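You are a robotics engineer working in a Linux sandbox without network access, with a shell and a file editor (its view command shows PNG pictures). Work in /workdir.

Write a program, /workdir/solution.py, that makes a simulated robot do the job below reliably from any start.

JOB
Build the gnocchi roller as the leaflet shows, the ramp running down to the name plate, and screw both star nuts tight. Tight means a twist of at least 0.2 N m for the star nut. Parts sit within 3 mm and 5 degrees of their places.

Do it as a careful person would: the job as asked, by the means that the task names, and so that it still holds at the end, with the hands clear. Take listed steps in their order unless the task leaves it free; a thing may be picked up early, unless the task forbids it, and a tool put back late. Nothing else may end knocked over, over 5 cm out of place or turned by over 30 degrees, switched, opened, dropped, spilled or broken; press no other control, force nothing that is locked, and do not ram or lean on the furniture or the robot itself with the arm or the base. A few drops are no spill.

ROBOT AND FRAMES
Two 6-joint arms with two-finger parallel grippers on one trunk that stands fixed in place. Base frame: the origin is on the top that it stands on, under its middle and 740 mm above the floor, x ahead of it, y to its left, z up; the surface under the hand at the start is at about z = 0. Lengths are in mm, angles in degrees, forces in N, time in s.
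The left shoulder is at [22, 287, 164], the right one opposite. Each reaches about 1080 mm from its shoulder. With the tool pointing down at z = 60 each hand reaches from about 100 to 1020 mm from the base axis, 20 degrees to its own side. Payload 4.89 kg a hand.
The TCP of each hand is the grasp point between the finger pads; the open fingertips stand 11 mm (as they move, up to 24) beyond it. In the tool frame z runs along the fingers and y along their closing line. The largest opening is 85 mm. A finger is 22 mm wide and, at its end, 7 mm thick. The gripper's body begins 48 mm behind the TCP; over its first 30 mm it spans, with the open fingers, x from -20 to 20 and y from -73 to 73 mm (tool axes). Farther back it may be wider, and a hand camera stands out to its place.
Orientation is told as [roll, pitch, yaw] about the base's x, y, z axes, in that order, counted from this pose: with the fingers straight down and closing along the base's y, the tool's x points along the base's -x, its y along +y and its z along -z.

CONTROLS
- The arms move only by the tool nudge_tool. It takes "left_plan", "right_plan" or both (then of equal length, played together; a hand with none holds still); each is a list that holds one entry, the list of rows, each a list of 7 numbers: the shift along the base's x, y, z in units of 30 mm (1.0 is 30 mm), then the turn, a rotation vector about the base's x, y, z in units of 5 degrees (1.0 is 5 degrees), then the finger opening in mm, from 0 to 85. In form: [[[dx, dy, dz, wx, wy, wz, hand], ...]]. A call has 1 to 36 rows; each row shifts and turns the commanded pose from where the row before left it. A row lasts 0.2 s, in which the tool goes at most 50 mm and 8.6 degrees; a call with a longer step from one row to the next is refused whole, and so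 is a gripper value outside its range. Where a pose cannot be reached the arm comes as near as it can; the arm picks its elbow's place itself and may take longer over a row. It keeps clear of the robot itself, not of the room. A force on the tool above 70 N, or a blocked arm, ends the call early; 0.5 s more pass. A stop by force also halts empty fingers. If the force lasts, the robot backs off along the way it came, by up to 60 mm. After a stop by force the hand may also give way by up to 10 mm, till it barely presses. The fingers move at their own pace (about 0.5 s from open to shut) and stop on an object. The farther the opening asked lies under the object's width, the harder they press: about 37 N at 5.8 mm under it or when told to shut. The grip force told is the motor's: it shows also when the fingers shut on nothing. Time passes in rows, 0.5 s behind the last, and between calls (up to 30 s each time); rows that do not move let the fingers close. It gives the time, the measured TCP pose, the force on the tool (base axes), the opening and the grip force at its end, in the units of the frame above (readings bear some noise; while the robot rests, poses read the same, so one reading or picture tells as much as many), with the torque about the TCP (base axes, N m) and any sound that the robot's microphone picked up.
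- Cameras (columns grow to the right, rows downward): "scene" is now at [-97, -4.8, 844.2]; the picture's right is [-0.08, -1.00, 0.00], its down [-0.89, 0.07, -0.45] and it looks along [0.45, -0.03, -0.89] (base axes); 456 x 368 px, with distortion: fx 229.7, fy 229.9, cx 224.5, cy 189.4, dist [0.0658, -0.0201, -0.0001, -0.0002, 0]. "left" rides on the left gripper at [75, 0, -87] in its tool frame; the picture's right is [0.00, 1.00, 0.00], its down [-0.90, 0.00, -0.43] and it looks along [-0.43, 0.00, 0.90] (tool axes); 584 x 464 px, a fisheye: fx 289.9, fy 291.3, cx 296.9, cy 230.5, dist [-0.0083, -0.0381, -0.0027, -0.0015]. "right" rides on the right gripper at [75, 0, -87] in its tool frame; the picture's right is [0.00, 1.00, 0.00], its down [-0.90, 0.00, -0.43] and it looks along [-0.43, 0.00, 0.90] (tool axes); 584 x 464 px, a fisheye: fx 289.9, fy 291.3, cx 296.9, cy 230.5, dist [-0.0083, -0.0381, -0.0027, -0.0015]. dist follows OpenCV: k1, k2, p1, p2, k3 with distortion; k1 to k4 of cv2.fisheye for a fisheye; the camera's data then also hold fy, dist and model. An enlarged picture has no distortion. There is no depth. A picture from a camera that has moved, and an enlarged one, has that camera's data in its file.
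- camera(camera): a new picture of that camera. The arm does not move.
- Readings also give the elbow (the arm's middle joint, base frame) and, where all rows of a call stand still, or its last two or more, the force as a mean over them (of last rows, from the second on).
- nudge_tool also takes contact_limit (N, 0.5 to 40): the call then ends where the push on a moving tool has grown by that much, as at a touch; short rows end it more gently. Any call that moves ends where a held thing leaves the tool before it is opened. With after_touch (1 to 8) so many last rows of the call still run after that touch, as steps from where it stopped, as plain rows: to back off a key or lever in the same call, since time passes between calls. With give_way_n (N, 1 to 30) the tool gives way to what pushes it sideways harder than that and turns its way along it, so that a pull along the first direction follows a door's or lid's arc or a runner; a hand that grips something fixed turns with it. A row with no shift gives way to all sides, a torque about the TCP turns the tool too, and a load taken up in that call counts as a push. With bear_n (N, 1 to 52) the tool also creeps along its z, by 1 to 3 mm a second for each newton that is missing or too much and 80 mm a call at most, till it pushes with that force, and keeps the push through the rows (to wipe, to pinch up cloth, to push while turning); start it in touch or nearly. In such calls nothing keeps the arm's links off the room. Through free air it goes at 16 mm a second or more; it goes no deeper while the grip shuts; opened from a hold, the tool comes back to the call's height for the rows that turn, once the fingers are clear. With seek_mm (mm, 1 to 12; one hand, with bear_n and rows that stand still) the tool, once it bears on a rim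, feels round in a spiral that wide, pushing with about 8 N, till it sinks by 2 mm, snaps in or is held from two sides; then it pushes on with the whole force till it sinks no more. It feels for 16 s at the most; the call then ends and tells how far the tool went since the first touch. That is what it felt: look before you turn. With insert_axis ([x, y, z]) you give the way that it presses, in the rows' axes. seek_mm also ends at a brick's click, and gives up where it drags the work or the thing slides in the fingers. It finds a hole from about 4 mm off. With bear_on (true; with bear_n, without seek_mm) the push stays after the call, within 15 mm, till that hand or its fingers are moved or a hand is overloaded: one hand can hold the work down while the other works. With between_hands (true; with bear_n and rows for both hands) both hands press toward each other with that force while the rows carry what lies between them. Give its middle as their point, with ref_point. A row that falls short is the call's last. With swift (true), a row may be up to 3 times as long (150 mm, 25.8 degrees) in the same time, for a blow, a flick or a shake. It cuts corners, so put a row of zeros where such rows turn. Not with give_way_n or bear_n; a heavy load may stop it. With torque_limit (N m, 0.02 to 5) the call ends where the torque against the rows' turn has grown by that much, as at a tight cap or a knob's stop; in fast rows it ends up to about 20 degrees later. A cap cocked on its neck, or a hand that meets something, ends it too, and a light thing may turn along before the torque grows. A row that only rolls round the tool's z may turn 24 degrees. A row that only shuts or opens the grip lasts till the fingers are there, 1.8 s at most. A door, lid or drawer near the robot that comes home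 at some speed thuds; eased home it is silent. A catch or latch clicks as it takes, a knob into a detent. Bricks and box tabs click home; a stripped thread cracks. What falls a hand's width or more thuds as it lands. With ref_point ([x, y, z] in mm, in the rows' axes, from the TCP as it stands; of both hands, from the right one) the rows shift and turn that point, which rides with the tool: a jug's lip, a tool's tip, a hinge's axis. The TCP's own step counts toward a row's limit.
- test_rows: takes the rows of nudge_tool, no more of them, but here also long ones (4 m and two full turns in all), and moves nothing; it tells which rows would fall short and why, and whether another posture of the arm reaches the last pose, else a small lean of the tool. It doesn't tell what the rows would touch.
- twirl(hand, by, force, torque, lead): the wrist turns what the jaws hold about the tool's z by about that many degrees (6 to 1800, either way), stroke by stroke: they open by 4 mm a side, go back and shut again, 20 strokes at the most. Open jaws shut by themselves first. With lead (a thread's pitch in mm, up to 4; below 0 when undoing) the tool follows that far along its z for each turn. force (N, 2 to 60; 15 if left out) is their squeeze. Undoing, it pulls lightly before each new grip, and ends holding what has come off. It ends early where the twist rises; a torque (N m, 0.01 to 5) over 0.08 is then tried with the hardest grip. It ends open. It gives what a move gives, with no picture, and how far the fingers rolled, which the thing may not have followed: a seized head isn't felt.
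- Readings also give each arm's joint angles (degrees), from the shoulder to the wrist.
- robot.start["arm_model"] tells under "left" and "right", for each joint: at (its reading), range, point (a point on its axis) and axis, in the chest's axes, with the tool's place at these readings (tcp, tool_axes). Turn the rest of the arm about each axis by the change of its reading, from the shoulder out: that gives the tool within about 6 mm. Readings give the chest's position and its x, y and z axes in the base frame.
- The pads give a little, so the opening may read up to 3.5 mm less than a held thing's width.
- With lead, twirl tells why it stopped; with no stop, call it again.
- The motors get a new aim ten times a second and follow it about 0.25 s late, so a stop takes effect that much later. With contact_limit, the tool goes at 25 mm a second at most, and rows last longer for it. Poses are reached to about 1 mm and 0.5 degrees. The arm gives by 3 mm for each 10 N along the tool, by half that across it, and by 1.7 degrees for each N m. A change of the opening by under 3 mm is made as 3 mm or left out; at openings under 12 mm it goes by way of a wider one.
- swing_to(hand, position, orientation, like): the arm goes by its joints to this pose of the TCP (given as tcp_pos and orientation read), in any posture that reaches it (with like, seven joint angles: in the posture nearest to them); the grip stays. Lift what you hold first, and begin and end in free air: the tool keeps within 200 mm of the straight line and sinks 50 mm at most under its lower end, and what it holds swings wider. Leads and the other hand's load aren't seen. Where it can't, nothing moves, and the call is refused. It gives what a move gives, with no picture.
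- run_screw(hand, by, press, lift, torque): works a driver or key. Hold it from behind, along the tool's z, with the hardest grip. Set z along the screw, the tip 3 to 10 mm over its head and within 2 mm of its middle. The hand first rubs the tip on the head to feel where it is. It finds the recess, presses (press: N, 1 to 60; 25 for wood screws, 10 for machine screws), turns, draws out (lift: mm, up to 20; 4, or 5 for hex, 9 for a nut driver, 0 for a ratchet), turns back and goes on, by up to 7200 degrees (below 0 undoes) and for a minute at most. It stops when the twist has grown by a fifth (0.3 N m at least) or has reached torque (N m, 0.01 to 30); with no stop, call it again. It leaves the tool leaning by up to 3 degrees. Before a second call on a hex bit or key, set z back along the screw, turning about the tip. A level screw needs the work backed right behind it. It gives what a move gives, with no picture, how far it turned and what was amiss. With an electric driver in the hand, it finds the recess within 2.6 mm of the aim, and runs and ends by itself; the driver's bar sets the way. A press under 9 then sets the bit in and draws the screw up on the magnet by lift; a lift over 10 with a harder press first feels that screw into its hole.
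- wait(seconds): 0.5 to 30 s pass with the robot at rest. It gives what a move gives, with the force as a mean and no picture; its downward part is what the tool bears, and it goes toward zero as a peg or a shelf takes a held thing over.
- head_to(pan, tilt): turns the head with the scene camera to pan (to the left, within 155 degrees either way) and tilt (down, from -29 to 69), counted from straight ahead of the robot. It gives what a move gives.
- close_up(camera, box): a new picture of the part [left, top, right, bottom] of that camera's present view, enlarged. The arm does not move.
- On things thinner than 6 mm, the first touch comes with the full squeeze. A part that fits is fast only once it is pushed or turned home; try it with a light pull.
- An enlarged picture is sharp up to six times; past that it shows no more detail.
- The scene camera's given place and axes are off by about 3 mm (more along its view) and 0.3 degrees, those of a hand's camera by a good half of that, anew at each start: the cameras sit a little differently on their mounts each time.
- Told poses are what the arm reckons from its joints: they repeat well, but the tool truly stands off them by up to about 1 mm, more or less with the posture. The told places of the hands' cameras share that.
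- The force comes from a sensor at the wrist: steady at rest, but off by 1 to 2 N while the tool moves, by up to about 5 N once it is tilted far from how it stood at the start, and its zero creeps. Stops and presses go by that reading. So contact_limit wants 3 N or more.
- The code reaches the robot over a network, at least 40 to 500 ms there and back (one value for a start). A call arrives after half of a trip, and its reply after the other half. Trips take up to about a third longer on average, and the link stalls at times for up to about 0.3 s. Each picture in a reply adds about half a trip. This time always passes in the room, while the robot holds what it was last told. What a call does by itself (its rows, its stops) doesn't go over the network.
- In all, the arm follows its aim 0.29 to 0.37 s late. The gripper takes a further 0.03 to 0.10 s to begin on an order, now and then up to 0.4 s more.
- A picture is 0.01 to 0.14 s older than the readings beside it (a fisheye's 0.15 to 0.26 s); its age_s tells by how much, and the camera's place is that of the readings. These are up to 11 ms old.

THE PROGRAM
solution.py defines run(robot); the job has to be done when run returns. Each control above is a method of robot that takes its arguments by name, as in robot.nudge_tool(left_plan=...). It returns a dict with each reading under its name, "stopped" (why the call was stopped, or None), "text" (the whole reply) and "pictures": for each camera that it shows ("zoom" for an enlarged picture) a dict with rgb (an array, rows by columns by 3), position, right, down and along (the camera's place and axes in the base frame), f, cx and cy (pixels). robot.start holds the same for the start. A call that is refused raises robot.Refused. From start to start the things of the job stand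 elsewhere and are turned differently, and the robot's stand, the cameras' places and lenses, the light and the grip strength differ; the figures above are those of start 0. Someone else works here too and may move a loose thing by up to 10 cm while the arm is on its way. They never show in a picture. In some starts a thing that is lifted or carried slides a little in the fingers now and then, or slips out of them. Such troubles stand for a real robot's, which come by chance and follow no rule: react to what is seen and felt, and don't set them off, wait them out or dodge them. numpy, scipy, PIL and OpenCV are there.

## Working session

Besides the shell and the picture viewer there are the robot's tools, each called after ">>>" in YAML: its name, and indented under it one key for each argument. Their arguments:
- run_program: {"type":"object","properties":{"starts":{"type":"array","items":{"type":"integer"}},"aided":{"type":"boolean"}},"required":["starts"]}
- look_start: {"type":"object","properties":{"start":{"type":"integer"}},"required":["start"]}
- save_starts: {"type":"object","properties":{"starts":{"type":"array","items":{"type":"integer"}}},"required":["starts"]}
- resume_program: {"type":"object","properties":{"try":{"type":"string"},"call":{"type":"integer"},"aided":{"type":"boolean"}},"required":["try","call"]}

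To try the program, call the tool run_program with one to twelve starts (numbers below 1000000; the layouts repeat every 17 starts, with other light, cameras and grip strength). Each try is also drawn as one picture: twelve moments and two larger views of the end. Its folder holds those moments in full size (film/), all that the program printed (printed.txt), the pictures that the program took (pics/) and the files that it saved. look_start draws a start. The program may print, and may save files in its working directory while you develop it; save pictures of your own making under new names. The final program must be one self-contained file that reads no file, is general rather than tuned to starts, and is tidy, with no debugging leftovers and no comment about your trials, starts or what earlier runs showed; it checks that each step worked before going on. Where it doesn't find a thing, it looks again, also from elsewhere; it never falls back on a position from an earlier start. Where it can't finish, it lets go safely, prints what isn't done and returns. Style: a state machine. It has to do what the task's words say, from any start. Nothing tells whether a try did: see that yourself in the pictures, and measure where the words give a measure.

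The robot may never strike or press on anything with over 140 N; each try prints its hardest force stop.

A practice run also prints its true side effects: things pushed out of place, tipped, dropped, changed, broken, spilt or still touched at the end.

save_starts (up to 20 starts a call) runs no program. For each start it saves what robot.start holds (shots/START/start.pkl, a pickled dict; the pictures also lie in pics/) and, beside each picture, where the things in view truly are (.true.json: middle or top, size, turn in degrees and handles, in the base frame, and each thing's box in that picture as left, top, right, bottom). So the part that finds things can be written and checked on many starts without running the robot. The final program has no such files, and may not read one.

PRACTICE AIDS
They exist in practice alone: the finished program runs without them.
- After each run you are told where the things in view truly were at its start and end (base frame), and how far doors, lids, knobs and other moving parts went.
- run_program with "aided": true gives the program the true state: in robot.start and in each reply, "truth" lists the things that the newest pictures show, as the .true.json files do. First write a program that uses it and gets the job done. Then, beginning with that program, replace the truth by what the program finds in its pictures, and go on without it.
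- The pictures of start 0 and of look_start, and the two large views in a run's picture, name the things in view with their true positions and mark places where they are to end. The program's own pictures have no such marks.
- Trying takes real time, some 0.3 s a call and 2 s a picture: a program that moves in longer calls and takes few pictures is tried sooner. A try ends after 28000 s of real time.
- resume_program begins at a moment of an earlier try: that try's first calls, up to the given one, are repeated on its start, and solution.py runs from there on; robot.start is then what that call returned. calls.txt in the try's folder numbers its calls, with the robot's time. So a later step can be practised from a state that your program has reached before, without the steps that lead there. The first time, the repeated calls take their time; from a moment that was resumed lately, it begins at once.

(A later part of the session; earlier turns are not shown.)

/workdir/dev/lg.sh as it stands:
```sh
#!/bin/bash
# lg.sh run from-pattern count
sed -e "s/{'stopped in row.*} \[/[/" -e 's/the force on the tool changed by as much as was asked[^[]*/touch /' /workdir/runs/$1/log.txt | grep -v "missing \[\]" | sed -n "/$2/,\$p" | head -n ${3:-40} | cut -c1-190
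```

View /workdir/runs/014_start25/film.png

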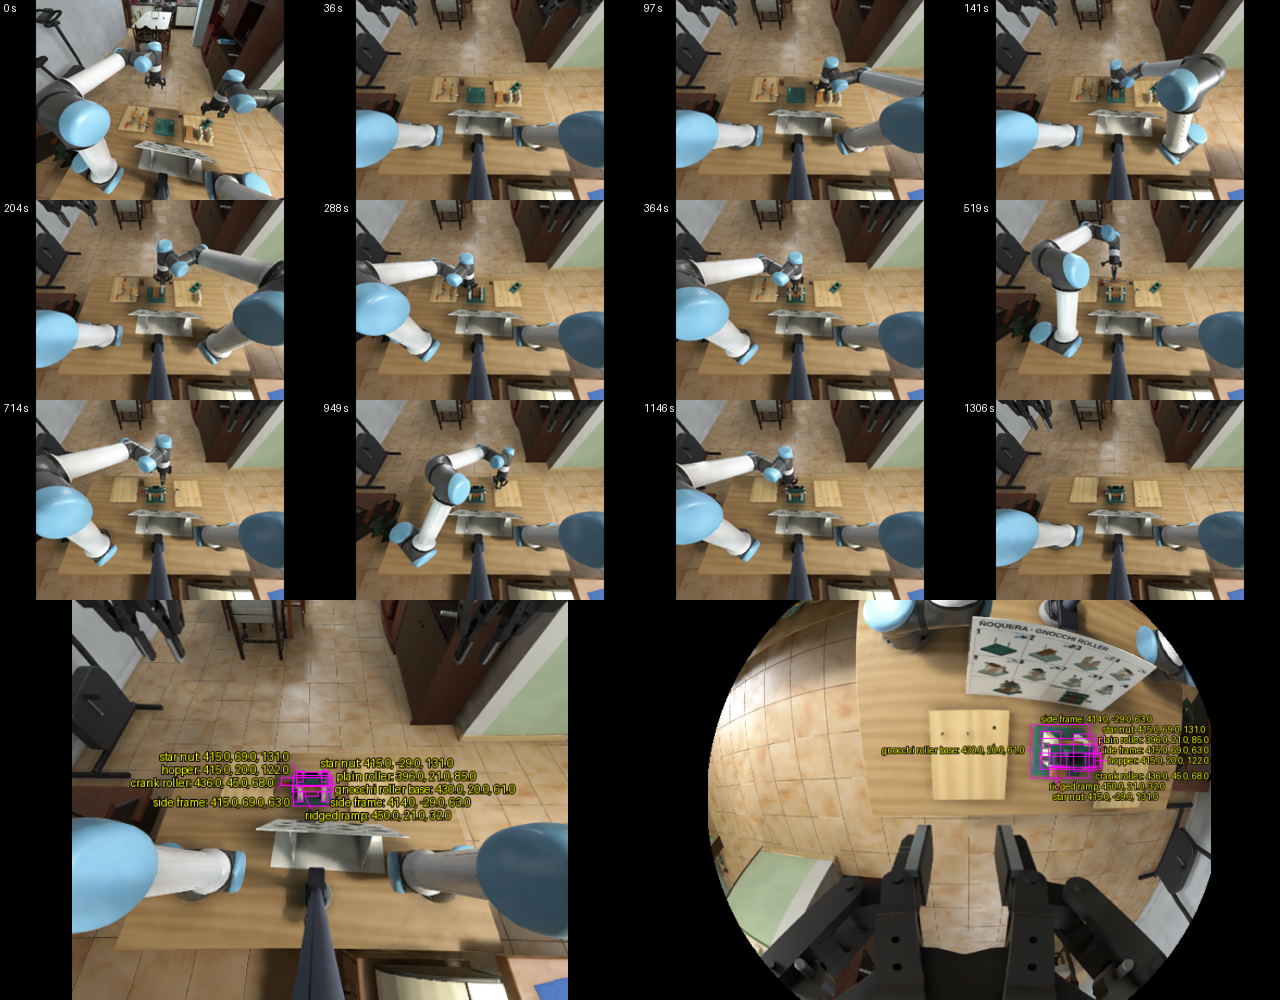

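```bash
cd /workdir && for r in runs/01[234]_*; do grep -n -E "held thing left the tool|left the fingers" $r/log.txt | grep -v SETBACK | while IFS=: read n rest; do echo "== $r"; head -n $n $r/log.txt | grep -E "plan " | tail -1 | cut -c1-170; head -n $n $r/log.txt | grep -E "^[A-Z]" | tail -1;  echo "$rest" | sed -e "s/{'stopped in row.*} \[/[/"| cut -c1-170; tail -n +$n $r/log.txt | grep -E "note|plan " | head -2 | cut -c1-150; done; done; echo; grep -H "hold d" runs/01[34]_*/log.txt | awk -F'[][]' '{n=split($2,a," "); s=0; for(i=1;i<=n;i++) s+= (a[i]<0?-a[i]:a[i]); if (s>8) print}' | cut -c1-150
```

```text
== runs/012_start9
  plan STAND left c2.4 w 26.2 open 44 44 lean 40>40 from [529.2 -64.0 181.2] tilt0 yaw0 to [528.5 -63.9 16.0] tilt0 yaw0
SET_DOWN t=778 cpu=74 call~179 second star nut
    ! nudge_tool stopped in row 18 (left hand): the held thing left the tool; the commanded pose is now the measured one {'heard': 'thud', 'stopped in row 18 (left hand)'
   note star nut [412.4 -24.9 24.0] tilt87 yaw105 m0.68 moved 146
  plan STAND left c5.1 w 26.2 open 44 44 lean 42>45 from [412.4 -24.9 24.0] tilt87 yaw-58 to [528.5 -63.9 16.0] tilt0 yaw-60
== runs/012_start9
  plan STAND left c1.3 w 24 open 42 42 lean 19>19 from [543.4 -78.8 181.9] tilt0 yaw-30 to [542.6 -78.0 16.0] tilt0 yaw-30
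SET_DOWN t=1297 cpu=101 call~308 dough pusher
    ! nudge_tool stopped in row 4 (left hand): the held thing left the tool; the commanded pose is now the measured one {'heard': 'thud', 'stopped in row 4 (left hand)': 
   note dough pusher [519.2 -292.6 57.9] tilt123 yaw-25 m0.60 moved 288
== runs/013_start27
  plan STAND left c2.3 w 26.2 open 44 44 lean 20>20 from [176.3 273.1 16.1] tilt0 yaw17 to [551.9 -197.4 16.0] tilt0 yaw30
CARRY t=463 cpu=95 wall=08:29:04 call~354 first star nut
    ! nudge_tool row 4 (left hand): the held thing left the tool  [182.4 270.0 212.4] F [-0.4 -0.7 -1.0] T [0.11, -0.02, -0.04] gap 16.4
   note star nut [184.2 277.6 22.3] tilt76 yaw162 m0.80 moved 182
  plan STAND left c4.4 w 26.2 open 44 44 lean 40>35 from [587.9 -80.8 21.8] tilt75 yaw-151 to [551.8 -112.5 16.0] tilt0 yaw180
== runs/014_start25
  plan MOUNT left c0.4 w 24 open 42 42 lean 0>0 from [559.1 151.8 -0.3] tilt0 yaw-1 to [414.3 21.3 109.6] tilt0 yaw-90
CARRY t=1220 cpu=177 wall=10:01:24 call~481 dough pusher
    ! nudge_tool row 6 (left hand): the held thing left the tool {'heard': 'thud'} [557.5 150.7 249.3] F [0.1 -0.4 0.2] T [0.07, 0.03, -0.04] gap 12.4
   note dough pusher [869.9 -509.2 22.7] tilt83 yaw172 m0.52 moved 761
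   note dough pusher [874.0 -512.0 20.7] tilt79 yaw-29 m0.56 moved 8
== runs/014_start30
  plan MOUNT left c0.1 w 26.2 open 44 44 lean 0>0 from [579.9 -84.8 16.1] tilt0 yaw30 to [380.0 -58.4 110.3] tilt0 yaw18
CARRY t=558 cpu=113 wall=09:36:18 call~336 first star nut
    ! nudge_tool row 7 (left hand): the held thing left the tool  [579.4 -85.1 95.5] F [-0.5 0.3 0.2] T [-0.04, -0.07, 0.01] gap 15.8
   note star nut [580.5 -85.4 15.0] tilt0 yaw26 m0.71 moved 26
  plan MOUNT left c0.5 w 26.2 open 44 44 lean 0>0 from [580.5 -85.4 15.0] tilt0 yaw26 to [380.0 -58.4 110.3] tilt0 yaw-42
== runs/014_start35
  plan MOUNT right c0.5 w 26.2 open 44 44 lean 0>0 from [529.7 -170.7 16.7] tilt0 yaw89 to [414.6 68.3 110.5] tilt0 yaw150
CARRY t=862 cpu=131 wall=09:48:27 call~383 second star nut
    ! nudge_tool row 8 (right hand): the held thing left the tool {'heard': 'thud'} [492.0 -92.4 232.6] F [0.4 -0.1 -0.3] T [0.01, 0.06, 0.0] gap 16.4
   note star nut [522.7 -157.8 22.2] tilt80 yaw-162 m0.65 moved 226
  plan STAND right c47.6 w 26.2 open 44 44 lean 27>53 from [522.7 -157.8 22.2] tilt80 yaw69 to [530.4 -169.0 16.0] tilt0 yaw180
== runs/014_start35
  plan MOUNT right c0.7 w 26.2 open 44 44 lean 0>0 from [528.7 -170.5 17.1] tilt0 yaw152 to [414.6 68.3 110.5] tilt0 yaw-90
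CARRY t=1025 cpu=211 wall=09:54:02 call~443 second star nut
    ! nudge_tool row 3 (right hand): the held thing left the tool  [530.7 -171.2 178.7] F [-0.1 -0.1 -1.1] T [0.01, 0.02, -0.02] gap 16.4
   note star nut [530.6 -171.0 14.6] tilt0 yaw47 m0.77 moved 109
  plan MOUNT right c0.9 w 26.2 open 44 44 lean 0>0 from [530.6 -171.0 14.6] tilt0 yaw167 to [414.6 68.3 110.5] tilt0 yaw150

runs/013_start22/log.txt:   hold d085 [-21.1 -0.0 10.4 0.1 -46.6 -0.4] m0.56 e0.56 c0.55 s0.46 gap 23.6
runs/013_start22/log.txt:   hold d087 [4.1 0.1 -21.7 -0.0 -20.1 0.1] m0.79 e0.81 c0.75 s0.44 gap 23.6
runs/013_start27/log.txt:   hold d016 [-0.1 0.6 10.3 0.0 0.6 -0.5] m0.88 e0.88 c0.88 s0.69 gap 16.0
runs/013_start27/log.txt:   hold d059 [2.6 0.1 -1.0 -0.0 5.9 -0.3] m0.90 e0.90 c0.92 s0.71 gap 26.5
runs/014_start25/log.txt:   hold d041 [-6.1 0.2 15.6 0.1 16.5 0.2] m0.54 e0.65 c0.65 s0.23 gap 14.8
runs/014_start26/log.txt:   hold d067 [-0.8 0.5 -2.0 -0.3 -5.4 -0.2] m0.92 e0.93 c0.90 s0.67 gap 25.7
```

```bash
cd /workdir && dev/lg.sh 014_start35 "CHOOSE.*dough pusher" 60; echo; dev/lg.sh 014_start24 "CHOOSE.*second star" 32
```

```text
CHOOSE t=1270 cpu=222 wall=10:02:18 call~506 dough pusher
  plan MOUNT right c0.2 w 24 open 42 42 lean 0>0 from [553.9 161.0 -0.1] tilt0 yaw43 to [415.2 19.5 110.0] tilt0 yaw90
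APPROACH t=1270 cpu=223 wall=10:02:26 call~510 dough pusher
   see d101 dough pusher d [-2.1 -0.0 1.7 -0.3 2.1 0.2] m0.83 e0.78 c0.94 s1.00
   see d102 dough pusher d [0.3 0.3 -1.0 0.4 0.0 0.1] m0.90 e0.89 c0.92 s1.00
GRASP t=1288 cpu=224 wall=10:02:43 call~515 dough pusher
  gap 23.6
CARRY t=1303 cpu=224 wall=10:03:04 call~522 dough pusher
INSERT t=1310 cpu=224 wall=10:03:18 call~524 dough pusher
   hold d103 [0.1 -0.9 -1.1 1.5 -0.2 -0.7] m0.83 e0.78 c0.94 s0.70 gap 23.6
   base d104 [0.2 0.0 -0.0 -0.1 0.0 0.1] m0.81 s0.81 to go [0.2 0.9 -70.7 1.0 1.4 -0.7]
   hold d105 [0.4 0.4 -0.1 -0.6 0.2 1.4] m0.79 e0.73 c0.93 s0.69 gap 23.6
   base d106 [-0.1 0.2 0.0 0.1 0.0 -0.0] m0.83 s0.77 to go [-0.0 -0.1 -39.5 -0.2 -0.8 1.8]
   hold d107 [0.2 0.1 -0.7 -0.1 -0.4 0.5] m0.75 e0.68 c0.93 s0.69 gap 23.6
   base d108 [0.2 -0.1 0.1 -0.0 0.0 -0.0] m0.83 s0.78 to go [0.3 0.5 -39.9 -0.6 0.3 0.4]
    ! nudge_tool row 4 (right hand): touch  [415.3 20.2 206.2] F [0.6 -0.3 -0.9] T [0.03, 0.11, 0.0] gap 23.6
    feel short by [-0.6 -0.1 32.5]
  SETBACK the part stopped 29.5 mm above its place
RECOVER t=1330 cpu=225 wall=10:04:05 call~536 dough pusher
  plan MOUNT right c3.0 w 24 open 42 42 lean 2>1 from [414.7 19.9 179.0] tilt1 yaw90 to [415.1 19.8 110.1] tilt0 yaw90
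CARRY t=1333 cpu=225 wall=10:04:11 call~538 dough pusher
INSERT t=1335 cpu=225 wall=10:04:16 call~539 dough pusher
   hold d109 [-0.5 -0.5 1.1 1.1 0.2 -2.2] m0.76 e0.69 c0.93 s0.70 gap 23.6
   base d110 [-0.2 0.0 -0.1 -0.0 0.0 0.0] m0.81 s0.81 to go [-0.0 -0.4 -69.0 0.8 0.9 -2.3]
   hold d111 [-0.4 -0.1 -0.5 -0.8 -0.2 0.9] m0.72 e0.63 c0.93 s0.68 gap 23.6
   base d112 [0.3 -0.4 -0.1 0.0 -0.0 0.0] m0.83 s0.78 to go [0.2 0.5 -39.7 -0.8 -0.3 1.3]
   hold d113 [-0.4 0.9 1.0 -0.1 0.6 1.0] m0.70 e0.61 c0.93 s0.69 gap 23.6
   base d114 [-0.2 0.6 0.0 0.0 0.0 -0.0] m0.83 s0.79 to go [-1.3 -0.7 -38.6 0.8 -0.8 1.1]
   hold d115 [-0.9 0.4 0.1 -0.9 -2.1 -2.1] m0.80 e0.75 c0.93 s0.66 gap 23.6
   base d116 [0.1 -0.2 0.2 0.0 -0.1 0.0] m0.83 s0.79 to go [0.1 0.6 -38.7 -2.4 0.9 -2.0]
   hold d117 [-0.3 -0.4 0.1 1.1 0.8 -0.2] m0.77 e0.70 c0.93 s0.68 gap 23.6
   base d118 [-0.1 -0.3 -0.1 0.0 0.1 -0.0] m0.83 s0.79 to go [0.2 -1.2 -39.1 1.1 0.1 -0.2]
    ! nudge_tool row 5 (right hand): touch  [416.0 19.7 205.1] F [1.0 -0.1 -0.8] T [-0.01, 0.15, 0.0] gap 23.6
    feel short by [0.6 1.0 29.7]
  SETBACK the part stopped 26.7 mm above its place
RECOVER t=1365 cpu=227 wall=10:05:25 call~559 dough pusher
  plan MOUNT right c6.0 w 24 open 42 42 lean 2>2 from [415.2 20.7 180.0] tilt0 yaw90 to [415.4 20.0 110.0] tilt0 yaw90
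CARRY t=1368 cpu=227 wall=10:05:33 call~561 dough pusher
INSERT t=1371 cpu=228 wall=10:05:38 call~562 dough pusher
   hold d119 [0.7 0.5 -1.4 -0.9 -0.9 -0.5] m0.77 e0.70 c0.93 s0.66 gap 23.6
   base d120 [0.1 0.3 0.1 -0.1 -0.1 0.0] m0.81 s0.81 to go [0.5 0.9 -71.2 -1.6 -0.2 -0.3]
   hold d121 [0.7 -0.6 0.4 0.0 0.6 1.1] m0.74 e0.66 c0.93 s0.67 gap 23.6
   base d122 [-0.3 -0.0 -0.2 0.1 0.0 -0.0] m0.83 s0.78 to go [-0.2 -0.3 -39.0 0.7 -0.5 1.4]
   hold d123 [-0.6 0.2 0.2 -0.0 -0.8 -1.3] m0.74 e0.66 c0.92 s0.66 gap 23.6
   base d124 [0.0 -0.1 0.1 -0.0 -0.0 -0.0] m0.83 s0.79 to go [-0.2 -0.5 -38.3 -0.5 0.5 -1.6]
   hold d125 [0.1 0.5 0.5 0.8 0.5 -0.3] m0.73 e0.65 c0.92 s0.70 gap 23.6
   base d126 [0.2 0.3 0.1 0.0 -0.0 -0.0] m0.81 s0.79 to go [0.5 -1.2 -39.4 0.8 0.3 -0.3]
    ! nudge_tool row 6 (right hand): touch  [416.1 18.6 204.5] F [0.7 0.1 -0.1] T [0.03, 0.15, 0.0] gap 23.2
    feel short by [-0.0 -0.4 29.3]
  SETBACK the part stopped 26.3 mm above its place
RECOVER t=1399 cpu=229 wall=10:06:41 call~580 dough pusher
  plan MOUNT right c8.9 w 24 open 42 42 lean 3>2 from [415.2 19.5 179.4] tilt1 yaw90 to [415.0 19.9 110.0] tilt0 yaw90
CARRY t=1402 cpu=229 wall=10:06:50 call~582 dough pusher
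INSERT t=1404 cpu=229 wall=10:06:55 call~583 dough pusher
   hold d127 [0.3 -0.1 -1.7 -0.9 -0.5 0.2] m0.73 e0.65 c0.93 s0.68 gap 23.2
   base d128 [-0.1 -0.2 -0.1 -0.1 0.0 0.0] m0.81 s0.80 to go [-0.3 1.4 -71.9 -1.4 -0.1 -0.2]
   hold d129 [-0.3 -0.2 1.0 0.7 0.5 -0.4] m0.75 e0.68 c0.91 s0.68 gap 23.6
   base d130 [-0.1 -0.1 -0.1 0.0 -0.0 -0.0] m0.82 s0.79 to go [-0.0 -0.5 -37.8 0.8 0.1 -0.6]
    ! nudge_tool row 6 (right hand): touch  [416.5 19.2 203.7] F [0.6 0.7 -0.4] T [0.03, 0.23, 0.01] gap 23.6
    feel short by [0.6 0.1 29.3]

CHOOSE t=710 cpu=108 wall=09:42:38 call~314 second star nut
  plan SHIFT left c22.4 w 15 open 33 33 lean 7>11 from [514.5 -133.7 25.4] tilt84 yaw62 to [511.7 -159.7 23.3] tilt79 yaw60
APPROACH t=710 cpu=111 wall=09:42:52 call~320 second star nut
   see d065 star nut d [-2.6 -4.6 1.0 -4.9 9.4 -1.0] m0.77 e0.79 c0.72 s1.00
   see d066 star nut d [-0.0 -0.1 1.2 -2.0 1.4 -0.1] m0.78 e0.81 c0.71 s1.00
GRASP t=729 cpu=112 wall=09:43:08 call~325 second star nut
  gap 14.4
CARRY t=740 cpu=112 wall=09:43:23 call~330 second star nut
SET_DOWN t=746 cpu=112 wall=09:43:34 call~332 second star nut
   hold d067 [0.2 -0.1 -0.9 0.1 0.0 0.0] m0.77 e0.97 c0.90 s0.21 gap 14.0
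   hold d068 [0.0 -0.1 0.1 -0.1 0.3 0.0] m0.75 e0.95 c0.91 s0.20 gap 14.0
    ! nudge_tool row 12 (left hand): touch  [518.9 -164.2 46.6] F [-0.7 0.6 0.3] T [-0.09, -0.15, -0.02] gap 14.0
    feel short by [-0.1 -0.6 5.7]
RELEASE t=759 cpu=112 wall=09:44:05 call~337 second star nut
VERIFY t=764 cpu=112 wall=09:44:13 call~339 second star nut
   see d069 star nut d [1.0 1.6 -0.1 -11.2 7.5 0.1] m0.81 e0.87 c0.68 s1.00
CHOOSE t=764 cpu=113 wall=09:44:15 call~340 second star nut
CHOOSE t=773 cpu=115 wall=09:44:28 call~343 second star nut
  plan STAND right c38.5 w 26.2 open 44 44 lean 20>60 from [512.8 -158.6 22.9] tilt80 yaw60 to [490.3 -250.3 16.0] tilt0 yaw-30
APPROACH t=773 cpu=115 wall=09:44:30 call~345 second star nut
   see d070 star nut d [-0.3 0.5 -1.0 -1.7 -1.3 -0.1] m0.79 e0.79 c0.80 s1.00
   see d071 star nut d [-0.1 0.1 0.1 1.0 0.5 0.2] m0.84 e0.86 c0.79 s1.00
GRASP t=782 cpu=116 wall=09:44:44 call~350 second star nut
  gap 25.7
CARRY t=796 cpu=116 wall=09:45:03 call~357 second star nut
SET_DOWN t=805 cpu=116 wall=09:45:21 call~359 second star nut
   hold d072 [0.3 -0.1 0.2 0.4 0.4 -0.8] m0.89 e0.95 c0.75 s0.58 gap 25.7
   hold d073 [0.6 0.2 -0.9 0.2 0.3 -0.3] m0.87 e0.96 c0.65 s0.57 gap 25.7
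    ! nudge_tool row 12 (right hand): touch  [493.3 -232.0 62.1] F [-1.0 1.6 2.8] T [0.08, -0.16, 0.21] gap 25.7
    feel short by [-0.3 0.5 6.7]
RELEASE t=818 cpu=116 wall=09:45:55 call~364 second star nut
VERIFY t=823 cpu=117 wall=09:46:04 call~366 second star nut
```

```bash
cd /workdir && cat dev/mont.py; rm -f view/a.png; cd runs/014_start35; python3 /workdir/dev/mont.py d103_hold.jpg d107_hold.jpg d108_base.jpg d117_hold.jpg; cd ../..; dev/lg.sh 014_start35 "d130" 40; grep corr runs/014_*/log.txt
```

```text
import sys,cv2,numpy as np
# mont.py out cols scale [flip] files...
out,cols,sc=sys.argv[1],int(sys.argv[2]),float(sys.argv[3]); fs=sys.argv[4:]
flip=fs[0]=='flip'
if flip: fs=fs[1:]
ims=[]
for f in fs:
    a=cv2.imread(f)
    if flip: a=a[::-1,::-1]
    a=cv2.resize(a,None,fx=sc,fy=sc,interpolation=cv2.INTER_CUBIC if sc>1 else cv2.INTER_AREA)
    cv2.putText(a,f.split('/')[-1][:-4],(3,14),0,0.5,(0,255,255),1); ims.append(a)
H=max(a.shape[0] for a in ims);W=max(a.shape[1] for a in ims)
ims=[np.pad(a,((0,H-a.shape[0]),(0,W-a.shape[1]),(0,0))) for a in ims]
while len(ims)%cols: ims.append(ims[0]*0)
cv2.imwrite(out,np.vstack([np.hstack(ims[i:i+cols]) for i in range(0,len(ims),cols)]))
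   base d130 [-0.1 -0.1 -0.1 0.0 -0.0 -0.0] m0.82 s0.79 to go [-0.0 -0.5 -37.8 0.8 0.1 -0.6]
    ! nudge_tool row 6 (right hand): touch  [416.5 19.2 203.7] F [0.6 0.7 -0.4] T [0.03, 0.23, 0.01] gap 23.6
    feel short by [0.6 0.1 29.3]
  SETBACK the part stopped 26.3 mm above its place
RECOVER t=1419 cpu=230 wall=10:07:30 call~592 dough pusher
  plan STAND right c1.2 w 24 open 42 42 lean 2>2 from [415.6 19.5 180.0] tilt0 yaw90 to [450.1 -209.5 16.0] tilt0 yaw90
CARRY t=1422 cpu=230 wall=10:07:39 call~594 dough pusher
SET_DOWN t=1426 cpu=230 wall=10:07:46 call~595 dough pusher
   hold d131 [0.2 -0.0 -0.6 0.2 0.3 0.6] m0.74 e0.67 c0.91 s0.69 gap 23.2
   hold d132 [0.0 -0.2 0.3 -0.2 -0.2 -0.3] m0.73 e0.65 c0.92 s0.68 gap 23.2
    ! nudge_tool row 9 (right hand): touch  [451.0 -210.3 86.4] F [1.5 -0.2 -0.3] T [0.02, 0.23, 0.0] gap 23.2
    feel short by [0.8 -0.2 9.2]
RELEASE t=1438 cpu=231 wall=10:08:12 call~599 dough pusher
VERIFY t=1443 cpu=231 wall=10:08:20 call~601 dough pusher
   see d133 dough pusher d [-0.1 -7.8 -2.9 -1.3 1.2 0.9] m0.84 e0.81 c0.91 s1.00
CHOOSE t=1443 cpu=232 wall=10:08:22 call~602 dough pusher
  plan MOUNT right c0.4 w 24 open 42 42 lean 2>0 from [451.0 -217.4 16.4] tilt2 yaw91 to [415.2 19.6 109.9] tilt0 yaw90
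APPROACH t=1443 cpu=232 wall=10:08:25 call~604 dough pusher
   see d134 dough pusher d [0.1 0.9 -1.2 1.4 0.5 0.1] m0.90 e0.90 c0.90 s1.00
   see d135 dough pusher d [0.6 -0.1 -0.2 -0.1 -0.6 -0.1] m0.88 e0.87 c0.90 s1.00
GRASP t=1452 cpu=232 wall=10:08:38 call~609 dough pusher
  gap 23.6
CARRY t=1462 cpu=232 wall=10:08:52 call~613 dough pusher
INSERT t=1468 cpu=232 wall=10:09:07 call~615 dough pusher
   hold d136 [0.8 0.1 -1.5 -0.4 0.1 -0.2] m0.84 e0.83 c0.86 s0.72 gap 23.6
   base d137 [0.2 0.3 0.4 0.1 -0.1 0.0] m0.78 s0.84 to go [0.7 -0.2 -71.6 -0.4 -0.3 -0.4]
   hold d138 [-0.2 0.1 -0.0 0.1 0.1 0.0] m0.84 e0.82 c0.87 s0.71 gap 23.6
   base d139 [0.0 -0.2 0.0 -0.0 -0.0 0.1] m0.77 s0.83 to go [0.6 -0.5 -38.7 0.3 0.1 0.1]
    ! nudge_tool row 16 (right hand): touch  [415.8 19.5 179.4] F [0.9 0.1 0.5] T [-0.04, 0.14, 0.0] gap 23.6
    feel short by [0.3 -0.4 3.9]
RELEASE t=1484 cpu=234 wall=10:09:42 call~623 dough pusher
VERIFY t=1489 cpu=234 wall=10:09:51 call~625 dough pusher
   seated d140 True off [0.8 0.8 1.8] m0.85 s0.85 base [-0.0 -0.1 -0.1 0.0 0.0 -0.0]
FINISH t=1489 cpu=235 wall=10:09:53 call~626 
runs/014_start21/log.txt:  corr [0.4 -0.7 0.9 0.3 0.7 0.2] [0.1 0.8 -2.0 -0.2 0.2 0.1] [-1.6 0.4 -0.6 -0.1 -1.0 -0.3] base [450.5 35.3 -0.0] tilt0 yaw98
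runs/014_start24/log.txt:  corr [-0.7 -0.8 1.5 0.9 -1.7 0.5] [-0.9 0.1 -2.3 -0.2 -0.5 -0.2] [1.1 -0.7 -3.1 0.4 0.7 0.2] base [432.5 29.6 -0.0] tilt0 yaw92
runs/014_start25/log.txt:  corr [-0.6 -0.1 -0.1 0.9 -0.8 -1.3] [0.9 1.4 -2.9 -0.8 0.6 0.2] [-0.9 -1.7 -1.8 1.1 -0.4 -0.1] base [430.1 20.4 0.0] tilt0 yaw90
runs/014_start26/log.txt:  corr [1.7 1.2 -2.5 -1.4 3.2 -1.1] [0.9 0.6 -3.3 -0.3 0.4 0.1] [0.6 -1.6 -2.3 0.7 0.2 0.0] base [325.1 -0.3 -0.0] tilt0 yaw135
runs/014_start30/log.txt:  corr [-0.7 -0.0 -2.5 1.0 -0.1 -1.0] [0.7 0.0 -0.7 -0.0 0.3 0.1] [-2.0 -1.5 -4.1 0.8 -0.9 -0.2] base [353.7 -14.9 -0.0] tilt0 yaw138
runs/014_start32/log.txt:  corr [-0.4 -1.1 -0.5 2.3 -0.8 -1.2] [0.4 1.3 -1.1 -0.8 0.4 0.1] [-0.5 -0.4 -2.1 0.2 -0.2 -0.0] base [429.9 20.1 -0.0] tilt0 yaw90
runs/014_start34/log.txt:  corr [-0.1 0.7 -1.0 -1.2 0.2 1.0] [1.5 2.2 -1.7 -1.1 0.6 0.2] [-0.3 0.2 -4.4 -0.0 -0.1 -0.0] base [360.4 -35.3 -0.1] tilt0 yaw135
runs/014_start35/log.txt:  corr [-0.1 0.8 -1.5 -0.8 -1.0 -1.4] [-0.9 0.6 1.3 -0.2 -0.5 -0.1] [-0.5 0.1 -1.9 -0.1 -0.3 -0.1] base [430.2 20.2 -0.0] tilt0 yaw90
runs/014_start44/log.txt:  corr [-1.5 -1.8 -0.3 2.9 -0.8 1.0] [0.8 1.7 -1.5 -0.9 0.3 0.0] [-0.5 -0.6 1.3 0.1 -0.3 -0.1] base [341.8 -12.1 0.0] tilt0 yaw136Traceback (most recent call last):
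  File "/workdir/dev/mont.py", line 3, in <module>
    out,cols,sc=sys.argv[1],int(sys.argv[2]),float(sys.argv[3]); fs=sys.argv[4:]
                            ~~~^^^^^^^^^^^^^
ValueError: invalid literal for int() with base 10: 'd107_hold.jpg'
```

```bash
cd /workdir/runs/014_start35; python3 /workdir/dev/mont.py /workdir/view/a.png 2 1.3 d103_hold.jpg d107_hold.jpg d132_hold.jpg d138_hold.jpg
```

```text
(no output)
```

View /workdir/view/a.png

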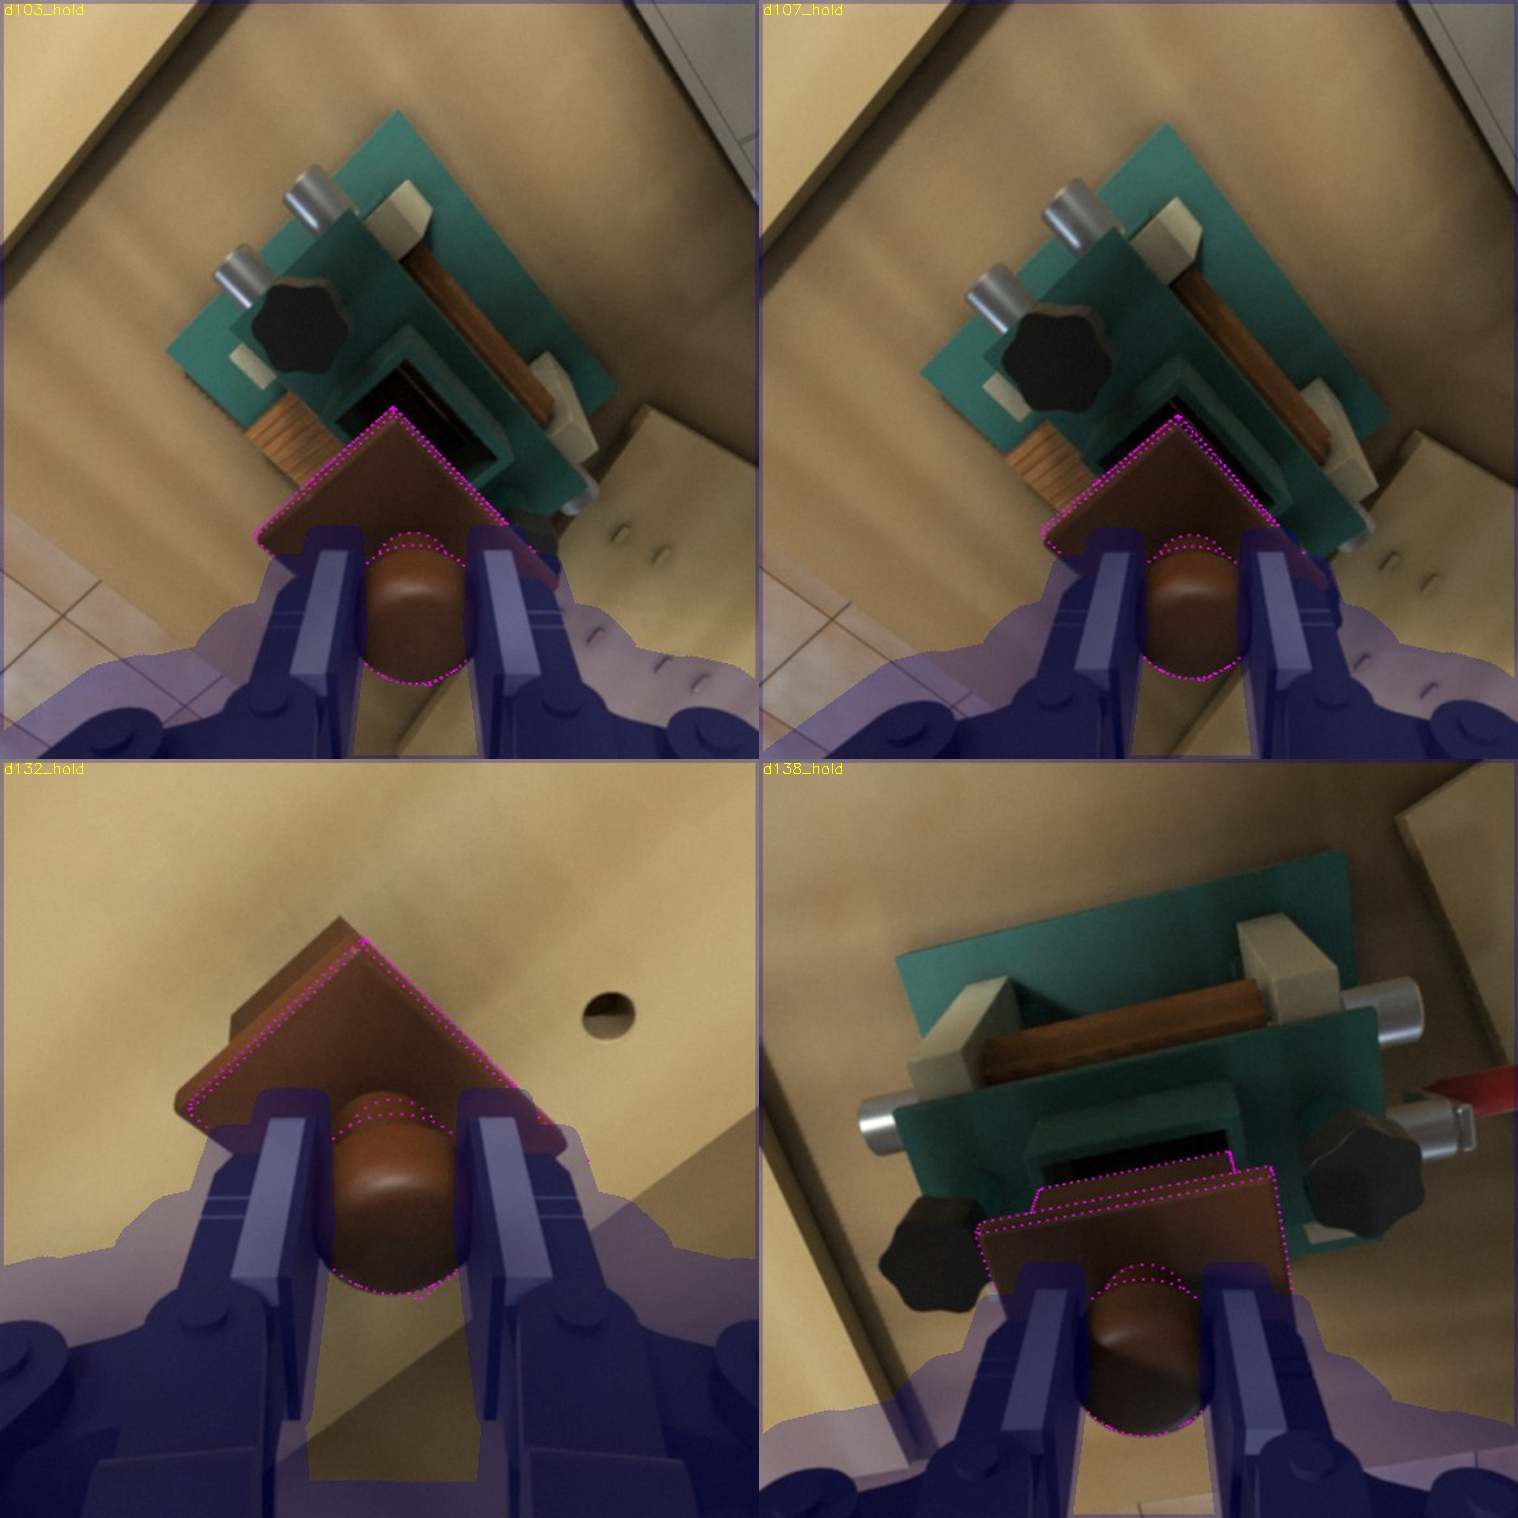

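```bash
cd /workdir && ls runs/014_start35/pics | tail -8; ls runs/014_start35/pics | wc -l; cat runs/014_start35/pics/$(ls runs/014_start35/pics | grep json | tail -1); echo; cat dev/replay.py; sed -n '520,540p' runs/014_start35/calls.txt
```

```text
664_zoom.json
664_zoom.png
672_zoom.json
672_zoom.png
674_zoom.json
674_zoom.png
682_zoom.json
682_zoom.png
418
{"position": [343.5, 36.4, 316.3], "right": [0.2144, 0.9768, -0.0034], "down": [0.8816, -0.1919, 0.4313], "along": [0.4205, -0.0954, -0.9022], "f": 731.1, "cx": 299.6, "cy": 445.1, "age_s": 0.153}
exec(open('/workdir/dev/common.py').read())
import re
KN={k.name:k for k in KIND.values()}
def fakecam(corr,tint):
    c=Camera.__new__(Camera); c.correction=corr; c.table_tint=tint; return c
SPIN=[0]
def mkworld(things,nsteps):
    w=World(); th=[w.base,w.leaflet,*w.boards]
    for t,(n,p,c) in zip(th,things): t.pose,t.clarity=p,c
    w.parts=[]
    for n,p,c in things[4:]:
        t=Thing(KN[n],p); t.clarity=c; w.parts.append(t)
    for s in STEPS[:len(STEPS)-nsteps]: w.base.shape=w.base.shape.carrying(s.kind.shape,s.place@(rot_x(SPIN[0]) if s.kind is CRANK_ROLLER else np.eye(4)))
    return w
class Rec: pass
def old_run(name):
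    d='/workdir/runs/'+name; pics=[]
    for f in sorted(glob.glob(d+'/pics/*zoom.json'),key=lambda f:int(os.path.basename(f).split('_')[0])):
        j=json.load(open(f))
        if j['position'][2]<800: pics.append((f,j))
    out=[]; hand='left'; op=85; call=0; state=''; k=0
    snaps=sorted(int(f[-8:-4]) for f in glob.glob(d+'/snap*.pkl'))
    for l in open(d+'/log.txt'):
        m=re.match(r'([A-Z_]+) t=.*call~(\d+) (.*)',l)
        if m: state,call,step=m[1],int(m[2]),m[3]
        m=re.match(r'  plan \w+ (\w+) .* open (\d+)',l)
        if m: hand,op=m[1],int(m[2])
        m=re.match(r'   (see|hold|seated) d(\d+)',l)
        if m:
            r=Rec(); r.kind,r.n,r.state,r.step,r.line=m[1],int(m[2]),state,step,l.strip(); r.file,r.meta=pics[k]; k+=1
            r.hand=hand if state!='CALIBRATE' else ('left' if k<3 else 'right'); r.gap=float(l.split('gap')[1]) if r.kind=='hold' else op
            r.snap=d+'/snap%04d.pkl'%max(s for s in snaps if s<=call); r.next=d+'/snap%04d.pkl'%min([s for s in snaps if s>call] or [snaps[-1]]); out.append(r)
    assert k==len(pics),(k,len(pics))
    return out
def load(r,after=False):
    s=pickle.load(open(r.next if after else r.snap,'rb')); p=dict(r.meta); p['rgb']=cv2.imread(r.file[:-4]+'png')[:,:,::-1].copy()
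    v=View([p],fakecam(*s['cams'][1+HANDS.index(r.hand)])); T=v.told@inv(MOUNT)
    v.mask([apply(T,x.corners) for x in gripper_shape(int(round(r.gap))).in_view.solids],1.5)
    return v,mkworld(s['things'],s['steps']),T,s
def show(ims,cols=3,name='a'):
    ims=[cv2.resize(i,(520,520)) for i in ims]; ims+=[ims[0]*0]*(-len(ims)%cols)
    cv2.imwrite('/workdir/view/%s.png'%name,np.vstack([np.hstack(ims[i:i+cols]) for i in range(0,len(ims),cols)]))
def f1(v): return '['+' '.join('%.1f'%x for x in np.ravel(v))+']'
520 1297.5 s nudge_tool
521 1301.1 s nudge_tool
522 1302.8 s nudge_tool
523 1305.4 s nudge_tool
524 1309.5 s nudge_tool
525 1309.8 s close_up
526 1311.8 s nudge_tool
527 1314.5 s nudge_tool
528 1314.8 s close_up
529 1316.8 s nudge_tool
530 1318.4 s nudge_tool
531 1318.7 s close_up
532 1320.7 s nudge_tool
533 1324.6 s nudge_tool
534 1326.2 s nudge_tool
535 1327.8 s nudge_tool
536 1329.6 s nudge_tool
537 1332.8 s nudge_tool
538 1333.1 s test_rows
539 1335.2 s nudge_tool
540 1335.6 s close_up
```

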